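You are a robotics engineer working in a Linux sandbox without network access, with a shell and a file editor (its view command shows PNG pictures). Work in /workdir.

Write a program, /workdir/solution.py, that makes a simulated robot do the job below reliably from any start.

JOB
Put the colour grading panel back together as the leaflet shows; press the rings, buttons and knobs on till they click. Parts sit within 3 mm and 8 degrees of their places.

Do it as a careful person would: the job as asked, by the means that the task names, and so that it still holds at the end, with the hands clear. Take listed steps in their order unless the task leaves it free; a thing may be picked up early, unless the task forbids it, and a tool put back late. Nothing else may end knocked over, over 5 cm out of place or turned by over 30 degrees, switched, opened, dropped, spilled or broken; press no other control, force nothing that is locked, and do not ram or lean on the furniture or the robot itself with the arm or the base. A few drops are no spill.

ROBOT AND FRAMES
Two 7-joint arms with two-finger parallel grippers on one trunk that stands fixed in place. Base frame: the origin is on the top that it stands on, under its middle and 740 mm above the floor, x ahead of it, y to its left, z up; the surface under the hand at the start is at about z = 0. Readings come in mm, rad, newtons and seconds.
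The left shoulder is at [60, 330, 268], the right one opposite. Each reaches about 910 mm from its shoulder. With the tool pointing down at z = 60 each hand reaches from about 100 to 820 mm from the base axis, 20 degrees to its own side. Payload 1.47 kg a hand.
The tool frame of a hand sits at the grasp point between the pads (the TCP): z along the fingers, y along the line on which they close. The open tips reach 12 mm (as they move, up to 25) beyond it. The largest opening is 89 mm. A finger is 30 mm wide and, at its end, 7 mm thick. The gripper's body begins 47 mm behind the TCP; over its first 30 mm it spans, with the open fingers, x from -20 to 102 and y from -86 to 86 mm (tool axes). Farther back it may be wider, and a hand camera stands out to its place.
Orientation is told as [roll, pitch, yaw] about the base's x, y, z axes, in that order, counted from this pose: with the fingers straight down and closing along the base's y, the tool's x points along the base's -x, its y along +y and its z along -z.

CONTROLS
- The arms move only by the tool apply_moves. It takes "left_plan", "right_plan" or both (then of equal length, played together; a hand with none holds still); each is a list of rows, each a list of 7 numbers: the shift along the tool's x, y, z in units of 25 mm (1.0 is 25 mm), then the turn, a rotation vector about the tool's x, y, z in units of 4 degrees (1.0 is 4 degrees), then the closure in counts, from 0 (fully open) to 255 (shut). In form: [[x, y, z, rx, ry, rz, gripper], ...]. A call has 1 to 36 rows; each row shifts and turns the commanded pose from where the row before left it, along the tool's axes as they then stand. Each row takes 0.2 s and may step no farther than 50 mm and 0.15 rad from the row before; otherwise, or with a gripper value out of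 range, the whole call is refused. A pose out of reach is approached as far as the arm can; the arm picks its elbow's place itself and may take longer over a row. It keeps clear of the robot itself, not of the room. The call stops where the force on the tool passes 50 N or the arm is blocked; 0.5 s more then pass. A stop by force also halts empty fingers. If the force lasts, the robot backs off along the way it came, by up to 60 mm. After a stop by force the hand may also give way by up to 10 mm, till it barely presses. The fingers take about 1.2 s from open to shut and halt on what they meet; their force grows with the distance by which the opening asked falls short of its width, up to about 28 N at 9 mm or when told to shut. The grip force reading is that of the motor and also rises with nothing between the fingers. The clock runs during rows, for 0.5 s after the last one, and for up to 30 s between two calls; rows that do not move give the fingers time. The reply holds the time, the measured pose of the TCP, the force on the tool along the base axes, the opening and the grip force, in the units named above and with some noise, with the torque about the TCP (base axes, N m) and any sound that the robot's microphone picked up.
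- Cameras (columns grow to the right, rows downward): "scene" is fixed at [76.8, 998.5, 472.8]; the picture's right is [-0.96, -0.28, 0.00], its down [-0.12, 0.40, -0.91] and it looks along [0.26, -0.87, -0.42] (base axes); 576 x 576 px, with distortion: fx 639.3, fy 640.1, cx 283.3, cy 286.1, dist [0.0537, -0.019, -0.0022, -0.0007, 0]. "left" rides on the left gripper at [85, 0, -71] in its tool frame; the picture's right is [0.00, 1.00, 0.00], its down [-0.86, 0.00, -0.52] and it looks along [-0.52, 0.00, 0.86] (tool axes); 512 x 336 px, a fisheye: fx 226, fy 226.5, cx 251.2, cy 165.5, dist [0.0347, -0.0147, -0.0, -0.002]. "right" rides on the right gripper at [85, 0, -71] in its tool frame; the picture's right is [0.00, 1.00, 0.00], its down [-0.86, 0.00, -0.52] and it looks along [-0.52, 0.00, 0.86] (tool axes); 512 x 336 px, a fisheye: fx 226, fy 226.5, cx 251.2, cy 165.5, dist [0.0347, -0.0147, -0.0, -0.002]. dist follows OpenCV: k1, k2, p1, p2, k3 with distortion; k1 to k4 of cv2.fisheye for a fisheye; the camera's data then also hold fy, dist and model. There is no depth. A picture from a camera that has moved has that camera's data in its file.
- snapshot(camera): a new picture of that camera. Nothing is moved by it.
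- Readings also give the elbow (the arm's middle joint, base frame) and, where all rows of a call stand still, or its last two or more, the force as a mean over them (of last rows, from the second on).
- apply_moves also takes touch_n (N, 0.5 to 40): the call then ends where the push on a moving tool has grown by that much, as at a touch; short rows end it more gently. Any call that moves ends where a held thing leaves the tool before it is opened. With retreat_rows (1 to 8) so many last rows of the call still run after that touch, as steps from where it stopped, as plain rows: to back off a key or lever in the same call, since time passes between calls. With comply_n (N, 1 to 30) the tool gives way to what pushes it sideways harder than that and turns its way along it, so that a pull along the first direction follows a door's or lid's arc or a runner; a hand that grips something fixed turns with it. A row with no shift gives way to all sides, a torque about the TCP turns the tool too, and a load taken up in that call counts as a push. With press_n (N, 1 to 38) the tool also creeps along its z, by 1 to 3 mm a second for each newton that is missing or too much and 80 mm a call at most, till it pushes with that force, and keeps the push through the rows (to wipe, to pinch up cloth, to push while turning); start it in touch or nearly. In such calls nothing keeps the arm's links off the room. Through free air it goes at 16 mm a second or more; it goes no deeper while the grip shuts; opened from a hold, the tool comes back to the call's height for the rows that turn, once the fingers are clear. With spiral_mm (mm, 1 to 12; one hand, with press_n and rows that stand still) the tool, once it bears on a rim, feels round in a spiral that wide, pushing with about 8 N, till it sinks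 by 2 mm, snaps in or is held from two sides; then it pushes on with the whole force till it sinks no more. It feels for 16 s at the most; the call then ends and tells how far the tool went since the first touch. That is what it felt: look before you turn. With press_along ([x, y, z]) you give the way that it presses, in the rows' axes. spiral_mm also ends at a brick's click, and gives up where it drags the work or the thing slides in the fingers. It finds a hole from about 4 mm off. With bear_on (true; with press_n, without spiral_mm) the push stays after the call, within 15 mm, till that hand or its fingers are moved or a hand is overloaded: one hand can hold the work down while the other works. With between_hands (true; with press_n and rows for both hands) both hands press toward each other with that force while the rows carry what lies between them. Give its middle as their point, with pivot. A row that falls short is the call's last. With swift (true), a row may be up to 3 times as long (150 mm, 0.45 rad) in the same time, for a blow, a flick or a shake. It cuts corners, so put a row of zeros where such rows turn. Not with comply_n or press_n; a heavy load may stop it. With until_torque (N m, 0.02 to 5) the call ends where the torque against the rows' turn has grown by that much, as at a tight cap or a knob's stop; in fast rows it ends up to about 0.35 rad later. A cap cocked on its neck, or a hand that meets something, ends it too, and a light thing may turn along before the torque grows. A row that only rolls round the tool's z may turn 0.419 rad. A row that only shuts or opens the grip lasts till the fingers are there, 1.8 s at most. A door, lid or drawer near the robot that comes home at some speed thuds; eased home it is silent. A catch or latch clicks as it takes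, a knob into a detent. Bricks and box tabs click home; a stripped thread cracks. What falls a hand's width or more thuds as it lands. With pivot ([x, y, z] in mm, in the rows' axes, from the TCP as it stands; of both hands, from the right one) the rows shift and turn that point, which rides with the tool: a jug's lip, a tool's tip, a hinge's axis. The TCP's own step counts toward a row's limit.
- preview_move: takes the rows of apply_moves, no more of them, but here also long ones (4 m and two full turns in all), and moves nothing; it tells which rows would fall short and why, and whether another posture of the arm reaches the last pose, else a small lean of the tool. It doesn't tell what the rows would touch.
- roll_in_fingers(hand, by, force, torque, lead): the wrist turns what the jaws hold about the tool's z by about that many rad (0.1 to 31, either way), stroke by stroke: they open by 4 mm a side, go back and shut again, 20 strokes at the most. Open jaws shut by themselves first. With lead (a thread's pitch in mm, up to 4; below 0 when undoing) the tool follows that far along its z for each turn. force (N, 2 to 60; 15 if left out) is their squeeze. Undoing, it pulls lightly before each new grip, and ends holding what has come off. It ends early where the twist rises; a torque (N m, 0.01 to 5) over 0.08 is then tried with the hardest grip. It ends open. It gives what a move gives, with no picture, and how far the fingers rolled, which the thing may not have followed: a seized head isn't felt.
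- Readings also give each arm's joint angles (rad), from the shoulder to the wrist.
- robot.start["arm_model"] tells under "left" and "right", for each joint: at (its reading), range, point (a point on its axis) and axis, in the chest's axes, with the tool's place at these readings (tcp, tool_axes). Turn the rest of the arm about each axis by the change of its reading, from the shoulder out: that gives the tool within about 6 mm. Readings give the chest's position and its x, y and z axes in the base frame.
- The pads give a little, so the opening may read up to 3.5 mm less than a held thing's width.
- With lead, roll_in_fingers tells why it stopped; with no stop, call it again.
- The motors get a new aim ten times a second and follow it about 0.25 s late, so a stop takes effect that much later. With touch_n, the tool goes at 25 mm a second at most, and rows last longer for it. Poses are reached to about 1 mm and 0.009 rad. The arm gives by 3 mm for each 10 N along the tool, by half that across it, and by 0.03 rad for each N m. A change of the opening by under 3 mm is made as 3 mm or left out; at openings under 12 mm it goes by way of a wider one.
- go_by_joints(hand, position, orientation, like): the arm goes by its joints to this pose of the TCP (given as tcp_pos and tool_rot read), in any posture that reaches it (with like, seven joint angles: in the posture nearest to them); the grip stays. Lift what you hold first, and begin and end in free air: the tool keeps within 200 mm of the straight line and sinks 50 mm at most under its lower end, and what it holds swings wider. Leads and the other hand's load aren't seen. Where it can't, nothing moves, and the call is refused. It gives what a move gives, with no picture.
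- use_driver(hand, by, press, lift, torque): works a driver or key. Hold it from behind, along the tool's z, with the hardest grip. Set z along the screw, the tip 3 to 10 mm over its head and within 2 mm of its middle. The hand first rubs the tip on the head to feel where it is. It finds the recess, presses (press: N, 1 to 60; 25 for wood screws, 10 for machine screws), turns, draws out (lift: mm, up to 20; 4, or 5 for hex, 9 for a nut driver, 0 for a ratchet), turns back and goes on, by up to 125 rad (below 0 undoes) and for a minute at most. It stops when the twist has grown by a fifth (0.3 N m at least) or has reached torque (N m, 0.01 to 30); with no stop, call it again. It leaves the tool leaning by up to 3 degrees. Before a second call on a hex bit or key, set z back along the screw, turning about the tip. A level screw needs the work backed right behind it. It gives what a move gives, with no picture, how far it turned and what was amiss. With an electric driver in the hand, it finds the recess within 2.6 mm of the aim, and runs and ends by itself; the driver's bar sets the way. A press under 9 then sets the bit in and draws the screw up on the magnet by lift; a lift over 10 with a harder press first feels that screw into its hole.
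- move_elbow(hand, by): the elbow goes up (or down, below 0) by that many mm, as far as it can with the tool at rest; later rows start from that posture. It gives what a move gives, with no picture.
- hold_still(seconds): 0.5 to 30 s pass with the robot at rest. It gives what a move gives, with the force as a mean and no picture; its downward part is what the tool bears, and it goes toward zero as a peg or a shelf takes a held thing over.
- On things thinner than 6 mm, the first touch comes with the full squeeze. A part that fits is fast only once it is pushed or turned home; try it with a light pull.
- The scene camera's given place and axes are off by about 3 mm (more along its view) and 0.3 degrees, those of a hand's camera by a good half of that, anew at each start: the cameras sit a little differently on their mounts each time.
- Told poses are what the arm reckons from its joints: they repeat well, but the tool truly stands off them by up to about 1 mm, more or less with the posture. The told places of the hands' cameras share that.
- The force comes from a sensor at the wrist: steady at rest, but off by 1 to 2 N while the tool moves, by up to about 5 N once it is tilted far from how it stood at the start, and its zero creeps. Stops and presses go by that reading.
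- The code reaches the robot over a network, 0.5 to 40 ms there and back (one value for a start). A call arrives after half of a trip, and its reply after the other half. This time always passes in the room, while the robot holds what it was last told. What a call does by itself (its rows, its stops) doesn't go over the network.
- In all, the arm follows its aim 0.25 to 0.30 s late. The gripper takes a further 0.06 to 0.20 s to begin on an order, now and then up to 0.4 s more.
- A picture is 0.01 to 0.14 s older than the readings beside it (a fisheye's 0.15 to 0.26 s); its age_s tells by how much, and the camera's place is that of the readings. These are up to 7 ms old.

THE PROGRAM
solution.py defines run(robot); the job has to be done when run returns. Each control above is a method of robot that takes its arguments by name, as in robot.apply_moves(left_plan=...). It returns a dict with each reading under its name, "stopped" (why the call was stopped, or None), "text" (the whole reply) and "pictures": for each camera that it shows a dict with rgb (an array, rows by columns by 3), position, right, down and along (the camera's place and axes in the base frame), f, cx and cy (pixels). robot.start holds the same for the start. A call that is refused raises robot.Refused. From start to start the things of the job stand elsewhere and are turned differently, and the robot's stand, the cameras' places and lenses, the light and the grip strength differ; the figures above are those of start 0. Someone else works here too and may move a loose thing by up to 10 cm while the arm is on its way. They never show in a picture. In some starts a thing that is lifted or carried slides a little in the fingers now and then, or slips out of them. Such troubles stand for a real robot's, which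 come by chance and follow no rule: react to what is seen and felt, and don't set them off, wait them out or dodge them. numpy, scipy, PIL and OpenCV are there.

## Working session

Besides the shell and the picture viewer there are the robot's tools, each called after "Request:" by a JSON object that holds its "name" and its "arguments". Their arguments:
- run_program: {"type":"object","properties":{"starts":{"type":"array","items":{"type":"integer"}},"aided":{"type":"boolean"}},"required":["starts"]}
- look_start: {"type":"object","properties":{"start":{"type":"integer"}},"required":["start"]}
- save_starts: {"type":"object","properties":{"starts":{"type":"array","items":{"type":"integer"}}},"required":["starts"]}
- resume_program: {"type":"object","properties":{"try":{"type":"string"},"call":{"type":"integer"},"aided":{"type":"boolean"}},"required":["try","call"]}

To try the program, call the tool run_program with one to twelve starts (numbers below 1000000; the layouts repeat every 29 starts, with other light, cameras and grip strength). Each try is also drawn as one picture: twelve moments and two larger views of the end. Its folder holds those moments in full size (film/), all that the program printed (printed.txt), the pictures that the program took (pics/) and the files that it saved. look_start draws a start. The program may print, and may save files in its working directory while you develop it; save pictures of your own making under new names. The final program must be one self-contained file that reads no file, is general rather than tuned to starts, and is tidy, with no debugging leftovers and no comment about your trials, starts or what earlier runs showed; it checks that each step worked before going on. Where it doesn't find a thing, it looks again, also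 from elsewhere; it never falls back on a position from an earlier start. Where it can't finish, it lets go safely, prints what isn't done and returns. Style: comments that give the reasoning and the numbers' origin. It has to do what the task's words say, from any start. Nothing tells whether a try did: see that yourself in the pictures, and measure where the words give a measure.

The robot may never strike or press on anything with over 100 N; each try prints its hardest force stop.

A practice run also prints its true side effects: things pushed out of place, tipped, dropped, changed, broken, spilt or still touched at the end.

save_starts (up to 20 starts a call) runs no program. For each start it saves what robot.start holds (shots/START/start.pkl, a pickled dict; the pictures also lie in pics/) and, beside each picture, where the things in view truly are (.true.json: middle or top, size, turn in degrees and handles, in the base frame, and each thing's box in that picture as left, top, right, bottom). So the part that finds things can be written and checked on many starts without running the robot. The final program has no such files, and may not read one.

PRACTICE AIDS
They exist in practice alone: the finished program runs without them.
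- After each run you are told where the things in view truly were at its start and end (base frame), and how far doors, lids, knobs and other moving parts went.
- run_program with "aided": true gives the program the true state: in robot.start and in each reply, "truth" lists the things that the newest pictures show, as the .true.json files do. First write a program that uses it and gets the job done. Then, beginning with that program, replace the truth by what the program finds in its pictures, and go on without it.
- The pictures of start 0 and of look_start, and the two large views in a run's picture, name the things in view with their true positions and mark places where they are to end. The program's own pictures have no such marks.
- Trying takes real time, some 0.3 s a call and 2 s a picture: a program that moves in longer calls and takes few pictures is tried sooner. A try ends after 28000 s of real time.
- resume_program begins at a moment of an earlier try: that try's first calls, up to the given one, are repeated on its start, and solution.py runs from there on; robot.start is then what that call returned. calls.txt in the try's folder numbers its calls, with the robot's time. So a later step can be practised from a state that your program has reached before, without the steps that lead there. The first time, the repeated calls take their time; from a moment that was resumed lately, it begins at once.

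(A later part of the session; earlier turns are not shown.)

```bash
cd /workdir && wc -l src/* dev/* solution.py && cat build.sh && cat src/a_head.py
```

```text
   257 src/a_head.py
   365 src/b_view.py
   313 src/c_fit.py
   174 src/d_find.py
   157 src/e_hand.py
   251 src/f_plan.py
   433 src/g_job.py
    72 dev/hooks.py
  2022 solution.py
  4044 total
#!/bin/bash
cd /workdir; cat src/[a-z]_*.py > solution.py
if [ "$1" = dev ]; then cat dev/hooks.py >> solution.py; shift; for f in "$@"; do cat $f >> solution.py; done; fi
python3 -m py_compile solution.py && wc -l solution.py
"""Puts the colour grading panel together: balls, rings, buttons, knobs, in the leaflet's order.

Lengths are in mm, angles in rad, forces in N; places are in the base frame unless said otherwise.
"""
import contextlib
import functools
import heapq
import itertools
from dataclasses import dataclass, field

import cv2
import numpy as np
from numpy.lib.stride_tricks import sliding_window_view
from scipy.optimize import least_squares
from scipy.spatial.transform import Rotation

# ---------------------------------------------------------------- the things of the job
# Sizes were measured on the things themselves, by touch and by triangulation.
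MAT_TOP = 10.3
MAT_HALF = np.array([170.0, 420.0])
PANEL_TOP = MAT_TOP + 34.0
PANEL_HALF = np.array([175.0, 100.0])

# Half width, half height of each kind of part.
SIZE = {"ball": (22.0, 22.0), "ring": (29.0, 6.5), "button": (9.5, 6.0), "knob": (10.0, 8.5)}
RING_BORE = 19.3
# The height of a part's middle when it is home. Before the click it rests 1.5 mm higher.
SEATED = {"ball": 42.0, "ring": 50.8, "button": 50.6, "knob": 52.8}
# Radius and top of what takes it: the collar round a well, a square stem, a shaft.
POSTS = {"ring": (25.5, 50.3), "button": (5.7, 51.0), "knob": (3.0, 55.0)}
# How far the finger tips reach past its middle: far enough to hold it, and still clear of the panel.
GRIP_DEPTH = {"ball": 4.5, "ring": 2.5, "button": 2.5, "knob": 3.0}

# The leaflet's steps 2 to 5, in its order: the kit's parts of each kind, and their seats (u, v) in
# the panel's frame. u runs the way the labels read, v from the wells toward the knobs.
KIT = {"ball": ["teal", "white", "orange"],
       "ring": ["silver"] * 3,
       "button": ["white", "yellow", "red", "green", "white"],
       "knob": ["silver", "silver", "red", "green", "blue", "silver"]}
SEATS = {"ball": [(114.0 * i, -46.0) for i in (-1, 0, 1)],
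         "ring": [(114.0 * i, -46.0) for i in (-1, 0, 1)],
         "button": [(56.0 * i, 22.0) for i in range(-2, 3)],
         "knob": [(56.0 * i - 140, 72.0) for i in range(6)]}
HUES = {"red": 0, "orange": 22, "yellow": 49, "green": 138, "teal": 182, "blue": 224}     # degrees

# The printed labels are flat and sharp, so they are the panel's landmarks:
# middle of the ink (u, v), half length, half height.
LABELS = np.array([
    [-139.9, 53.2, 20.0, 2.6], [-84.3, 53.2, 20.0, 2.6], [-28.4, 53.2, 7.7, 2.6],
    [27.9, 53.2, 13.0, 2.6], [83.4, 53.0, 9.8, 2.6], [139.7, 53.4, 8.3, 2.6],
    [-111.7, 5.2, 10.5, 2.6], [-56.6, 5.2, 11.0, 2.6], [-0.9, 5.2, 10.0, 2.6],
    [55.7, 5.2, 10.5, 2.6], [111.6, 5.3, 10.5, 2.6],
    [-113.9, -84.6, 27.0, 3.7], [-0.4, -84.6, 27.0, 3.7], [114.3, -84.6, 32.0, 3.7]])

BASES = {"left": np.array([60.0, 330.0]), "right": np.array([60.0, -330.0])}
UP = np.array([0.0, 0.0, 1.0])
DOWN = np.diag([-1.0, 1.0, -1.0])      # the tool's axes at roll = pitch = yaw = 0


# ---------------------------------------------------------------- geometry
def norm(v):
    return np.linalg.norm(v, axis=-1)


def unit(v):
    return v / np.maximum(norm(v), 1e-9)[..., None]


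def wrap(angle):
    return (angle + np.pi) % (2 * np.pi) - np.pi


def heading(v):
    return np.arctan2(v[1], v[0])


def level(angle):
    """The horizontal unit vector of this heading."""
    return np.array([np.cos(angle), np.sin(angle), 0.0])


def turn(rotvec):
    return cv2.Rodrigues(np.asarray(rotvec, float))[0]


def rotvec(axes):
    return Rotation.from_matrix(axes).as_rotvec()


def swing(a, b):
    """The rotation vector of the shortest turn that takes the unit vector a to b."""
    axis = np.cross(a, b)
    return unit(axis) * np.arctan2(norm(axis), a @ b)


def at_height(xy, z):
    xy = np.asarray(xy, float)[..., :2]
    return np.concatenate([xy, np.broadcast_to(z, xy.shape[:-1])[..., None]], -1)


def corners(low, high):
    return np.array(list(itertools.product(*zip(low, high))), float)


def beyond(excess):
    """The signed distance to a box, from how far a point exceeds it along each of its axes."""
    return norm(np.maximum(excess, 0)) + np.minimum(excess.max(-1), 0)


@dataclass
class Pose:
    """Where the tool is: its TCP and its axes (columns)."""
    point: np.ndarray
    axes: np.ndarray

    def shifted(self, by):
        return Pose(self.point + by, self.axes)

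    def back(self, mm):
        """The same, drawn back along the fingers."""
        return self.shifted(-mm * self.axes[:, 2])

    def place(self, local):
        return self.point + local @ self.axes.T

    def holds(self, part):
        """This part, in the tool's frame."""
        return part.moved((part.middle - self.point) @ self.axes, self.axes.T @ part.axes)

    def carries(self, held):
        """A part given in the tool's frame, in the base frame."""
        return held.moved(self.place(held.middle), self.axes @ held.axes)


def attitude(yaw, lean=np.zeros(3)):
    """The tool's axes when turned by yaw and then leant by a level rotation vector.
    At yaw 0 the camera is on the tool's side toward -x."""
    return turn(lean) @ turn(UP * yaw) @ DOWN


def yaw_and_lean(axes):
    lean = swing(-UP, axes[:, 2])
    return heading(-(turn(-lean) @ axes)[:, 0]), lean


@dataclass
class Plate:
    """A level rectangle: the mat or the panel."""
    middle: np.ndarray
    yaw: float
    half: np.ndarray
    top: float

    def axes(self):
        return turn(UP * self.yaw)

    def place(self, uv, above=0.0):
        return at_height(self.middle + np.asarray(uv) @ self.axes()[:2, :2].T, self.top + above)

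    def local(self, points):
        return (points[..., :2] - self.middle) @ self.axes()[:2, :2]

    def outside(self, points):
        """How far outside the outline these points lie (below 0: inside)."""
        return beyond(np.abs(self.local(points)) - self.half)

    def distance(self, points):
        return beyond(np.stack([self.outside(points), points[..., 2] - self.top], -1))


@dataclass(eq=False)
class Part:
    """A loose part. The third column of its axes points out of its top."""
    kind: str
    colour: str
    middle: np.ndarray
    axes: np.ndarray
    score: float = 0.0        # how well its edges fit the pictures
    share: float = 0.0        # the same, as a share of what perfect edges would give
    lead: float = 0.0         # by how much it beats the best of the quite different poses
    views: list = field(default_factory=list)
    promise: float = 0.0      # how much it looked like a part in the survey
    examined: bool = False    # it has been seen from close by

    def tilt(self):
        return np.arccos(np.clip(self.axes[2, 2], -1, 1))

    def moved(self, middle, axes):
        return Part(self.kind, self.colour, middle, axes)

    def distance(self, points):
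        """How far these points are from the part (below 0: inside)."""
        wide, high = SIZE[self.kind]
        q = np.abs((points - self.middle) @ self.axes)
        if self.kind == "ball":
            return norm(q) - wide
        across = q[..., :2] if self.kind == "button" else norm(q[..., :2])[..., None]
        return beyond(np.concatenate([across - wide, q[..., 2:] - high], -1))


def reach_along(kind, axes, direction):
    """How far a part with these axes reaches from its middle in this direction."""
    wide, high = SIZE[kind]
    x, y, z = np.moveaxis(np.abs(direction @ axes), -1, 0)
    if kind == "ball":
        return wide + 0 * z
    return high * z + wide * (x + y if kind == "button" else np.hypot(x, y))


def hull_points(part):
    wide, high = SIZE[part.kind]
    if part.kind == "button":
        points = corners([-wide, -wide, -high], [wide, wide, high])
    else:
        rim = np.array([level(a) for a in np.arange(16) * np.pi / 8]) * wide
        rows = [(np.cos(a), np.sin(a)) for a in np.linspace(-1.3, 1.3, 5)] if part.kind == "ball" else [(1, -1), (1, 1)]
        points = np.vstack([rim * r + UP * high * z for r, z in rows])
    return part.middle + points @ part.axes.T


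# ---------------------------------------------------------------- the gripper's shape
def tip_reach(opening):
    """How far the finger tips reach beyond the TCP: they swing on 55 mm links (12 to 25 mm)."""
    return np.sqrt(55.0 ** 2 - (opening / 2 - 9) ** 2) - 29.8


def finger_boxes(opening):
    """Boxes (low, high) in tool axes round the pad, its backing and the links of both fingers."""
    tip, y = tip_reach(opening), opening / 2
    one = [([-15, y, tip - 42], [15, y + 7, tip]),
           ([-9, y + 7, tip - 42], [9, y + 13, tip - 6]),
           ([-13, y - 2, tip - 56], [13, y + 22, tip - 38]),
           ([-13, min(y, 20), -95], [13, y + 42, tip - 52])]
    return one + [([a[0], -b[1], a[2]], [b[0], -a[1], b[2]]) for a, b in one]


def box_points(low, high, spacing):
    counts = np.ceil(np.subtract(high, low) / spacing).astype(int) + 1
    return np.array(list(itertools.product(*(np.linspace(*side) for side in zip(low, high, counts)))))


CAMERA = np.array([85.0, 0.0, -71.0])
WRIST = 270.0      # from the TCP back to the wrist's joints
# The gripper's body, the boxes of the camera and the cable on it, and the arm up to the wrist.
BODY = np.vstack([box_points([-20, -55, -77], [21, 55, -47], 30), box_points([75, -22, -95], [108, 22, -64], 22),
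                  box_points([30, -15, -125], [75, 15, -80], 45), box_points([-62, -25, -117], [-45, 25, -80], 25),
                  [level(a) * (41 if z > -150 else 55) + UP * z
                   for a in np.arange(12) * np.pi / 6 for z in (-77, -120, -170, -220, -WRIST)]])


@functools.lru_cache(maxsize=None)
def gripper_points(opening):
    """Points all over the gripper, in tool axes; close together where the fingers come near things."""
    return np.vstack([BODY] + [box_points(low, high, spacing) for (low, high), spacing
                               in zip(finger_boxes(opening), [(5, 7, 11), (9, 7, 12), 26, 45] * 2)])
```

```bash
cd /workdir && cat src/b_view.py
```

```text
# ---------------------------------------------------------------- pictures
class Camera:
    """What is learnt about a hand's camera during the run; all its pictures share it."""

    def __init__(self):
        self.mount = np.zeros(6)               # shift and turn off its told place, in its own axes
        self.gains = np.ones(3, np.float32)    # takes out its colour cast

    def balance(self, views):
        """The table is grey, and it is the largest bright thing in sight."""
        points = Chart(10.0, 0.0).points
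        colours = []
        for view in views:
            seen_colours, seen = view.sample(points)
            colours.append(seen_colours[seen & (view.steepness(points) > 0.55)])
        colours = np.vstack(colours)
        least = colours.min(1)
        table = np.median(colours[(least > np.percentile(least, 70)) & (least <= np.percentile(least, 95))], 0)
        self.gains *= table.mean() / table


class View:
    """One picture of a hand's fisheye camera, with the tool's pose at that moment."""

    def __init__(self, picture, tcp, tool, opening, camera):
        self.rgb = np.asarray(picture["rgb"]).astype(np.float32)
        self.tcp, self.tool, self.opening, self.camera = tcp, tool, opening, camera
        self.told = np.array(picture["position"], float)
        u, _, vt = np.linalg.svd(np.array([picture["right"], picture["down"], picture["along"]], float))
        self.told_axes = u @ vt
        self.focal = np.array([picture["f"], picture.get("fy", picture["f"])], float)
        self.centre = np.array([picture["cx"], picture["cy"]], float)
        self.dist = np.asarray(picture.get("dist", np.zeros(4)), float)[:4]
        self.clear = self._clear_pixels()

    @property
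    def eye(self):
        return self.told + self.camera.mount[:3] @ self.told_axes

    def project(self, points):
        q = (points - self.eye) @ (self.told_axes.T @ turn(self.camera.mount[3:]))
        radius = np.hypot(q[..., 0], q[..., 1]) + 1e-9
        angle = np.minimum(np.arctan2(radius, q[..., 2]), 1.5)
        bent = angle * np.polyval(np.r_[self.dist[::-1], 1], angle ** 2)
        return q[..., :2] * (bent / radius)[..., None] * self.focal + self.centre

    def paint_out(self, mask, points):
        """Blanks the outline of these points in a mask of the picture's size."""
        cv2.fillConvexPoly(mask, cv2.convexHull(np.rint(self.project(points)).astype(np.int32)), 0)

    def _clear_pixels(self):
        """1 where the picture shows the room, not the lens's rim or the gripper."""
        rows, columns = np.indices(self.rgb.shape[:2])
        mask = (np.hypot(columns - self.centre[0], rows - self.centre[1]) < 1.08 * self.focal[0]).astype(np.uint8)
        for low, high in finger_boxes(self.opening) + [([-20, -55, -65], [21, 55, -46])]:
            self.paint_out(mask, self.tcp + corners(low, high) @ self.tool.T)
        mask[[0, -1]] = 0
        return mask

    def sample(self, points, mask=None):
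        """The colours seen at a grid of points, and which of them are in clear sight."""
        px = self.project(points).astype(np.float32)
        seen = cv2.remap(self.clear if mask is None else mask, px[..., 0], px[..., 1], cv2.INTER_NEAREST)
        colours = cv2.remap(self.rgb, px[..., 0], px[..., 1], cv2.INTER_CUBIC, borderMode=cv2.BORDER_REPLICATE)
        return np.clip(colours, 0, 255) * self.camera.gains, seen > 0

    def steepness(self, points):
        """The cosine of the angle between the line of sight and the vertical."""
        return unit(self.eye - points)[..., 2]

    def sharpness(self, points):
        """Pixels per mm on a level surface at these points."""
        return self.focal[0] * self.steepness(points) / norm(self.eye - points)


def grid(origin, first, second, rows, columns):
    return origin + np.arange(rows)[:, None, None] * first + np.arange(columns)[None, :, None] * second


class Chart:
    """The table within the arms' reach, as seen from above: rows run along x, columns along y."""
    LOW = np.array([-60.0, -780.0])
    HIGH = np.array([720.0, 780.0])

    def __init__(self, step, z):
        self.step = step
        rows, columns = ((self.HIGH - self.LOW) / step).astype(int)
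        self.points = grid(at_height(self.LOW, z), level(0) * step, level(np.pi / 2) * step, rows, columns)

    def mosaic(self, views):
        """Each spot from the view that shows it best."""
        image = np.zeros(self.points.shape, np.float32)
        best = np.zeros(self.points.shape[:2])
        for view in views:
            colours, seen = view.sample(self.points)
            quality = view.sharpness(self.points) * seen
            better = quality > np.maximum(best, 0.15)
            image[better], best[better] = colours[better], quality[better]
        return image, best > 0


def hue_and_saturation(rgb):
    hsv = cv2.cvtColor(np.asarray(rgb, np.float32).reshape(-1, 1, 3), cv2.COLOR_RGB2HSV).reshape(np.shape(rgb))
    return hsv[..., 0], hsv[..., 1]


def warmth(rgb):
    """Log of red over blue: about 0.5 on the brown mat and its rim, about 0 on anything grey."""
    return np.log((rgb[..., 0] + 8) / (rgb[..., 2] + 8))


# ---------------------------------------------------------------- the mat
def find_mat(views):
    """The mat's place, or None. It tells how high a part lies and where a finger has room."""
    chart = Chart(8.0, MAT_TOP)
    image, seen = chart.mosaic(views)
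    lit = seen & (image.mean(-1) > 0.4 * np.percentile(image.mean(-1)[seen], 80))
    brown = (np.clip(warmth(image) / 0.1 - 2, -1, 1) * lit).astype(np.float32)
    cells = (np.moveaxis(np.indices((125, 125)), 0, -1) - 62) * chart.step
    found = []
    for yaw in np.radians(np.arange(-90, 90, 3)):
        outside = Plate(np.zeros(2), yaw, MAT_HALF, MAT_TOP).outside(cells)
        outline = -np.sign(outside) * (np.abs(outside) < 40)
        score = cv2.filter2D(brown, -1, (outline / np.abs(outline).sum()).astype(np.float32),
                             borderType=cv2.BORDER_CONSTANT)
        best = np.unravel_index(score.argmax(), score.shape)
        found.append((score[best], Plate(chart.points[best][:2], yaw, MAT_HALF, MAT_TOP)))
    score, mat = max(found, key=lambda f: f[0])
    if score < 0.4:
        return None
    for span in (25, 8):
        mat = fit_mat_edges(mat, views, span)
    return mat


def fit_mat_edges(mat, views, span):
    """Fits the outline to where brown turns grey. Only views from over the mat count for an
    edge: from outside, its side would be taken for its top."""
    offsets = np.arange(-span, span + 0.1, 0.5)
    found = []
    for axis, sign in itertools.product((0, 1), (-1, 1)):
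        outward, along = np.eye(2)[axis] * sign, np.eye(2)[1 - axis]
        stations = np.arange(20 - mat.half[1 - axis], mat.half[1 - axis] - 19, 15)
        points = mat.place(stations[:, None, None] * along + (mat.half[axis] + offsets)[:, None] * outward)
        for view in views:
            if mat.local(view.eye) @ outward > mat.half[axis] + 5:
                continue
            colours, seen = view.sample(points)
            profile = cv2.GaussianBlur(warmth(colours), (9, 1), 2)
            fall = profile[:, :-4] - profile[:, 4:]
            for i, j in enumerate(fall.argmax(1)):
                if seen[i].all() and fall[i, j] > 0.08 and view.sharpness(points[i, j]) > 0.4:
                    found.append((*points[i, j + 2, :2], *outward))
    if len(found) < 10:
        return mat
    found = np.array(found)

    def gaps(x):
        local = Plate(x[:2], x[2], mat.half, mat.top).local(found[:, :2])
        return np.r_[(local * found[:, 2:]).sum(1) - np.abs(found[:, 2:]) @ mat.half, (x[:2] - mat.middle) / 50]

    x = least_squares(gaps, np.r_[mat.middle, mat.yaw], loss="soft_l1", f_scale=0.7, x_scale=[1, 1, 0.003]).x
    return Plate(x[:2], x[2], mat.half, mat.top)


# ---------------------------------------------------------------- the panel
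def rough_panels(views):
    """Likely places of the panel, the best first: a dark rectangle with a pattern of white ink."""
    chart = Chart(3.0, PANEL_TOP)
    image, seen = chart.mosaic(views)
    grey = image.mean(-1)
    dark = seen & (warmth(image) < 0.15) & (hue_and_saturation(image)[1] < 0.4) & (grey < 150)
    body = cv2.morphologyEx(dark.astype(np.uint8), cv2.MORPH_CLOSE, np.ones((5, 5), np.uint8))
    smooth = cv2.medianBlur(grey.astype(np.uint8), 9).astype(np.float32)
    ink = np.clip((grey - smooth) / (smooth + 10) * 2, 0, 1) * body
    ink = cv2.GaussianBlur(ink.astype(np.float32), (0, 0), 1.0)
    body = body.astype(np.float32)
    reach = 72
    cells = (np.moveaxis(np.indices((2 * reach + 1,) * 2), 0, -1) - reach) * chart.step
    found = []
    for yaw in np.radians(np.arange(0, 360, 3)):
        model = Plate(np.zeros(2), yaw, PANEL_HALF, PANEL_TOP)
        outside, uv = model.outside(cells), model.local(cells)
        inside, border = outside < -4, (outside > 6) & (outside < 20)
        printed = np.zeros(inside.shape, bool)
        for u, v, long, high in LABELS:
            printed |= (np.abs(uv[..., 0] - u) < long) & (np.abs(uv[..., 1] - v) < high + 1)
        shape = inside / inside.sum() - 0.5 * border / border.sum()
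        pattern = printed / printed.sum() - inside / inside.sum()
        score = (cv2.filter2D(body, -1, shape.astype(np.float32), borderType=cv2.BORDER_CONSTANT)
                 + 3 * cv2.filter2D(ink, -1, pattern.astype(np.float32), borderType=cv2.BORDER_CONSTANT))
        best = np.unravel_index(score.argmax(), score.shape)
        found.append((score[best], Plate(chart.points[best][:2], yaw, PANEL_HALF, PANEL_TOP)))
    return [panel for _, panel in sorted(found, key=lambda f: -f[0])[:6]]


def read_labels(view, panel, slack, cover=()):
    """The labels seen within slack of where they should be: rows of (index, column, row).
    cover holds the parts that may stand in the way."""
    mask = view.clear.copy()
    for part in cover:
        view.paint_out(mask, hull_points(part))
    step, axes, found = 0.4, panel.axes(), []
    for index, (u, v, long, high) in enumerate(LABELS):
        middle = panel.place((u, v))
        if view.steepness(middle) < 0.62 or view.sharpness(middle) < 0.55:
            continue
        box = np.rint(np.array([high + 2.2, long + 2.5]) / step).astype(int)
        half = box + int(slack / step)
        points = grid(middle - step * (half[0] * axes[:, 1] + half[1] * axes[:, 0]),
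                      step * axes[:, 1], step * axes[:, 0], *(2 * half + 1))
        colours, seen = view.sample(points, mask)
        if seen.mean() < 0.7:
            continue
        grey = colours.mean(-1)
        ground = np.percentile(grey[seen], 30)
        ink = np.clip(grey / (ground + 1) - 1, 0, 3) * seen
        band = cv2.blur(ink, (int(2 * long / step) | 1, int(2 * high / step) | 1), borderType=cv2.BORDER_CONSTANT)
        inner = band[box[0]:-box[0], box[1]:-box[1]]
        row, column = np.unravel_index(inner.argmax(), inner.shape)
        window = np.s_[row:row + 2 * box[0] + 1, column:column + 2 * box[1] + 1]
        if inner.max() < 0.25 or not seen[window].all():
            continue
        weight = np.clip(ink[window] / np.percentile(ink[window], 98) - 0.2, 0, 1)
        weight /= weight.sum()
        spot = np.tensordot(weight, points[window], 2)
        spread = np.sqrt(np.tensordot(weight, ((points[window] - spot) @ axes[:, :2]) ** 2, 2))
        # Ink spread evenly over a length 2a has a standard deviation of 0.58 a.
        if abs(spread[0] / (0.58 * long) - 1) < 0.14 and spread[1] < 0.58 * high + 0.8:
            found.append((index, *view.project(spot)))
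    return np.array(found).reshape(-1, 3)


def fit_panel(panel, sightings, camera):
    """Fits the panel's place to labels read in several views: (view, rows of read_labels).
    If the views' camera is given, its mount is fitted too. Returns the panel and how many labels
    agree with it."""
    start = np.r_[panel.middle, panel.yaw, 0.0]
    # Loose ties keep what the labels leave open. A tool stands off its reading by about 1 mm, and a
    # camera off its told place by 2 mm (more along its view) and 0.003 rad; a label by 0.3 pixels.
    spreads = np.array([30, 30, 0.1, 0.7])
    if camera:
        start, spreads = np.r_[start, camera.mount], np.r_[spreads, 2, 2, 3, [0.003] * 3]

    def misses(x):
        model = Plate(x[:2], x[2], PANEL_HALF, PANEL_TOP + x[3])
        if camera:
            camera.mount = x[4:].copy()
        out = []
        for view, rows in sightings:
            places = model.place(LABELS[rows[:, 0].astype(int), :2])
            out.append(((view.project(places) - rows[:, 1:]) * view.steepness(places)[:, None] ** 2).ravel())
        return np.concatenate(out + [0.3 * np.r_[x[:3] - start[:3], x[3:]] / spreads])

    x = least_squares(misses, start, loss="soft_l1", f_scale=0.4, x_scale=spreads.clip(0, 2)).x
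    agreed = int((norm(misses(x)[:-len(x)].reshape(-1, 2)) < 1.5).sum())
    return Plate(x[:2], x[2], PANEL_HALF, PANEL_TOP), agreed


def settle_panel(panel, views, slacks, cover=(), camera=None):
    agreed = 0
    for slack in slacks:
        sightings = [(view, read_labels(view, panel, slack, cover)) for view in views]
        if sum(len(rows) for _, rows in sightings) < 2:
            return panel, 0
        panel, agreed = fit_panel(panel, sightings, camera)
    return panel, agreed


def find_panel(views, cover=()):
    """The panel's place, or None."""
    fits = [settle_panel(panel, views, (6, 3), cover) for panel in rough_panels(views)]
    panel, agreed = max(fits, key=lambda fit: fit[1])
    return panel if agreed >= 6 else None


# ---------------------------------------------------------------- the leaflet
@dataclass
class Leaflet:
    """It stands behind the mat and leans back. On it, a runs to the right and h up its face."""
    foot: np.ndarray
    yaw: float
    LEAN, HALF_WIDTH, LENGTH = 0.515, 212.0, 320.0
    # Its picture "from above": the panel's middle (a, h) and the scale.
    PLAN, SCALE = np.array([128.3, 72.0]), 0.393

    def axes(self):
        """Columns: a, h, and the normal that points behind it."""
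        return turn(UP * self.yaw) @ turn([0, self.LEAN, 0]) @ np.array([[0, 0, 1], [-1, 0, 0], [0, 1, 0.0]])

    def place(self, ah):
        return at_height(self.foot, 0.0) + np.asarray(ah) @ self.axes()[:, :2].T

    def inside(self, points):
        """How deep these points lie in the leaflet and its stand (below 0: clear of them)."""
        a, h, behind = np.moveaxis((points - at_height(self.foot, 0.0)) @ self.axes(), -1, 0)
        return np.minimum(np.minimum(behind, self.HALF_WIDTH - np.abs(a)), self.LENGTH * np.cos(self.LEAN) - points[..., 2])

    def outlines(self):
        """Its face in tiles, since the fisheye bends long edges."""
        return [self.place(corners([a, h], [a + 53, h + 78]))
                for a in np.arange(-4, 4) * 53 for h in 10 + np.arange(4) * 78]


def leaflet_print():
    """The bottom row of the leaflet's pictures, a cell to a mm from (a, h) = (-205, 20): 1 is paper."""
    sheet = np.ones((106, 410), np.float32)
    for shade, outline in ((0.45, [(-183, 88), (-104, 73), (-116, 35), (-195, 50)]),
                           (0.0, [(-73, 117), (46, 94), (29, 38), (-92, 62)]),
                           (0.0, [(61, 34), (196, 34), (196, 110), (61, 110)])):
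        cv2.fillConvexPoly(sheet, np.array(outline) + (205, -20), shade)
    for kind, seats in SEATS.items():
        for seat in seats:
            spot = np.rint(Leaflet.PLAN + np.array(seat) * Leaflet.SCALE + (205, -20)).astype(int)
            cv2.circle(sheet, spot, round(SIZE[kind][0] * Leaflet.SCALE), 0.6, -1)
    return sheet


def find_leaflet(views, mat):
    """The leaflet's place, or None: where its print agrees best with the views."""
    sheet = leaflet_print()

    def agreement(x, step):
        cells = np.moveaxis(np.indices(sheet.shape)[::-1], 0, -1)[step // 2::step, step // 2::step] + (-205, 20)
        wanted = cv2.GaussianBlur(sheet, (0, 0), step / 2)[step // 2::step, step // 2::step]
        points, total = Leaflet(x[:2], x[2]).place(cells), 0.0
        for view in views:
            colours, seen = view.sample(points)
            if seen.sum() > 20:
                grey, model = (v[seen] - v[seen].mean() for v in (colours.mean(-1), wanted))
                fit = grey @ model / (norm(grey) * norm(model) + 1e-6)
                total += (fit - 0.3) * (seen * view.sharpness(points)).mean()
        return total

    views = sorted(views, key=lambda v: -v.sample(Leaflet(mat.place((MAT_HALF[0] + 35, 0))[:2], mat.yaw).place(
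        grid(np.array([-200.0, 30]), np.array([0, 20.0]), np.array([40.0, 0]), 5, 11)))[1].sum())[:4]
    x = max((np.r_[mat.place((MAT_HALF[0] + back, side))[:2], mat.yaw]
             for back in range(0, 121, 12) for side in range(-150, 151, 15)), key=lambda x: agreement(x, 10))
    for mm, step in [(8, 6), (4, 4), (4, 4), (2, 3), (2, 3), (1, 2), (0.5, 2)]:
        x = max((x + np.array(d) * [mm, mm, mm / 300] for d in itertools.product((-1, 0, 1), repeat=3)),
                key=lambda x: agreement(x, step))
    return Leaflet(x[:2], x[2]) if agreement(x, 2) > 0.08 else None


def read_leaflet(view, leaflet):
    """The colour that the picture "from above" shows at each seat, kind by kind, or None if
    this view doesn't tell it clearly."""
    plan = {}
    for kind, seats in SEATS.items():
        dots = grid(np.full(2, -0.6), np.array([0.3, 0]), np.array([0, 0.3]), 5, 5).reshape(-1, 2) * SIZE[kind][0]
        colours, seen = view.sample(leaflet.place(leaflet.PLAN + (np.array(seats)[:, None] + dots) * leaflet.SCALE))
        if not seen.all():
            return None
        hue, saturation = hue_and_saturation(colours.mean(1))

        def agreement(order):
            return sum(saturation[i] * np.cos(np.radians(hue[i] - HUES[c])) for i, c in enumerate(order) if c in HUES)

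        best, *others = sorted(set(itertools.permutations(KIT[kind])), key=agreement, reverse=True)
        if others and agreement(best) - agreement(others[0]) < 0.05:
            return None
        plan[kind] = list(best)
    return plan
```

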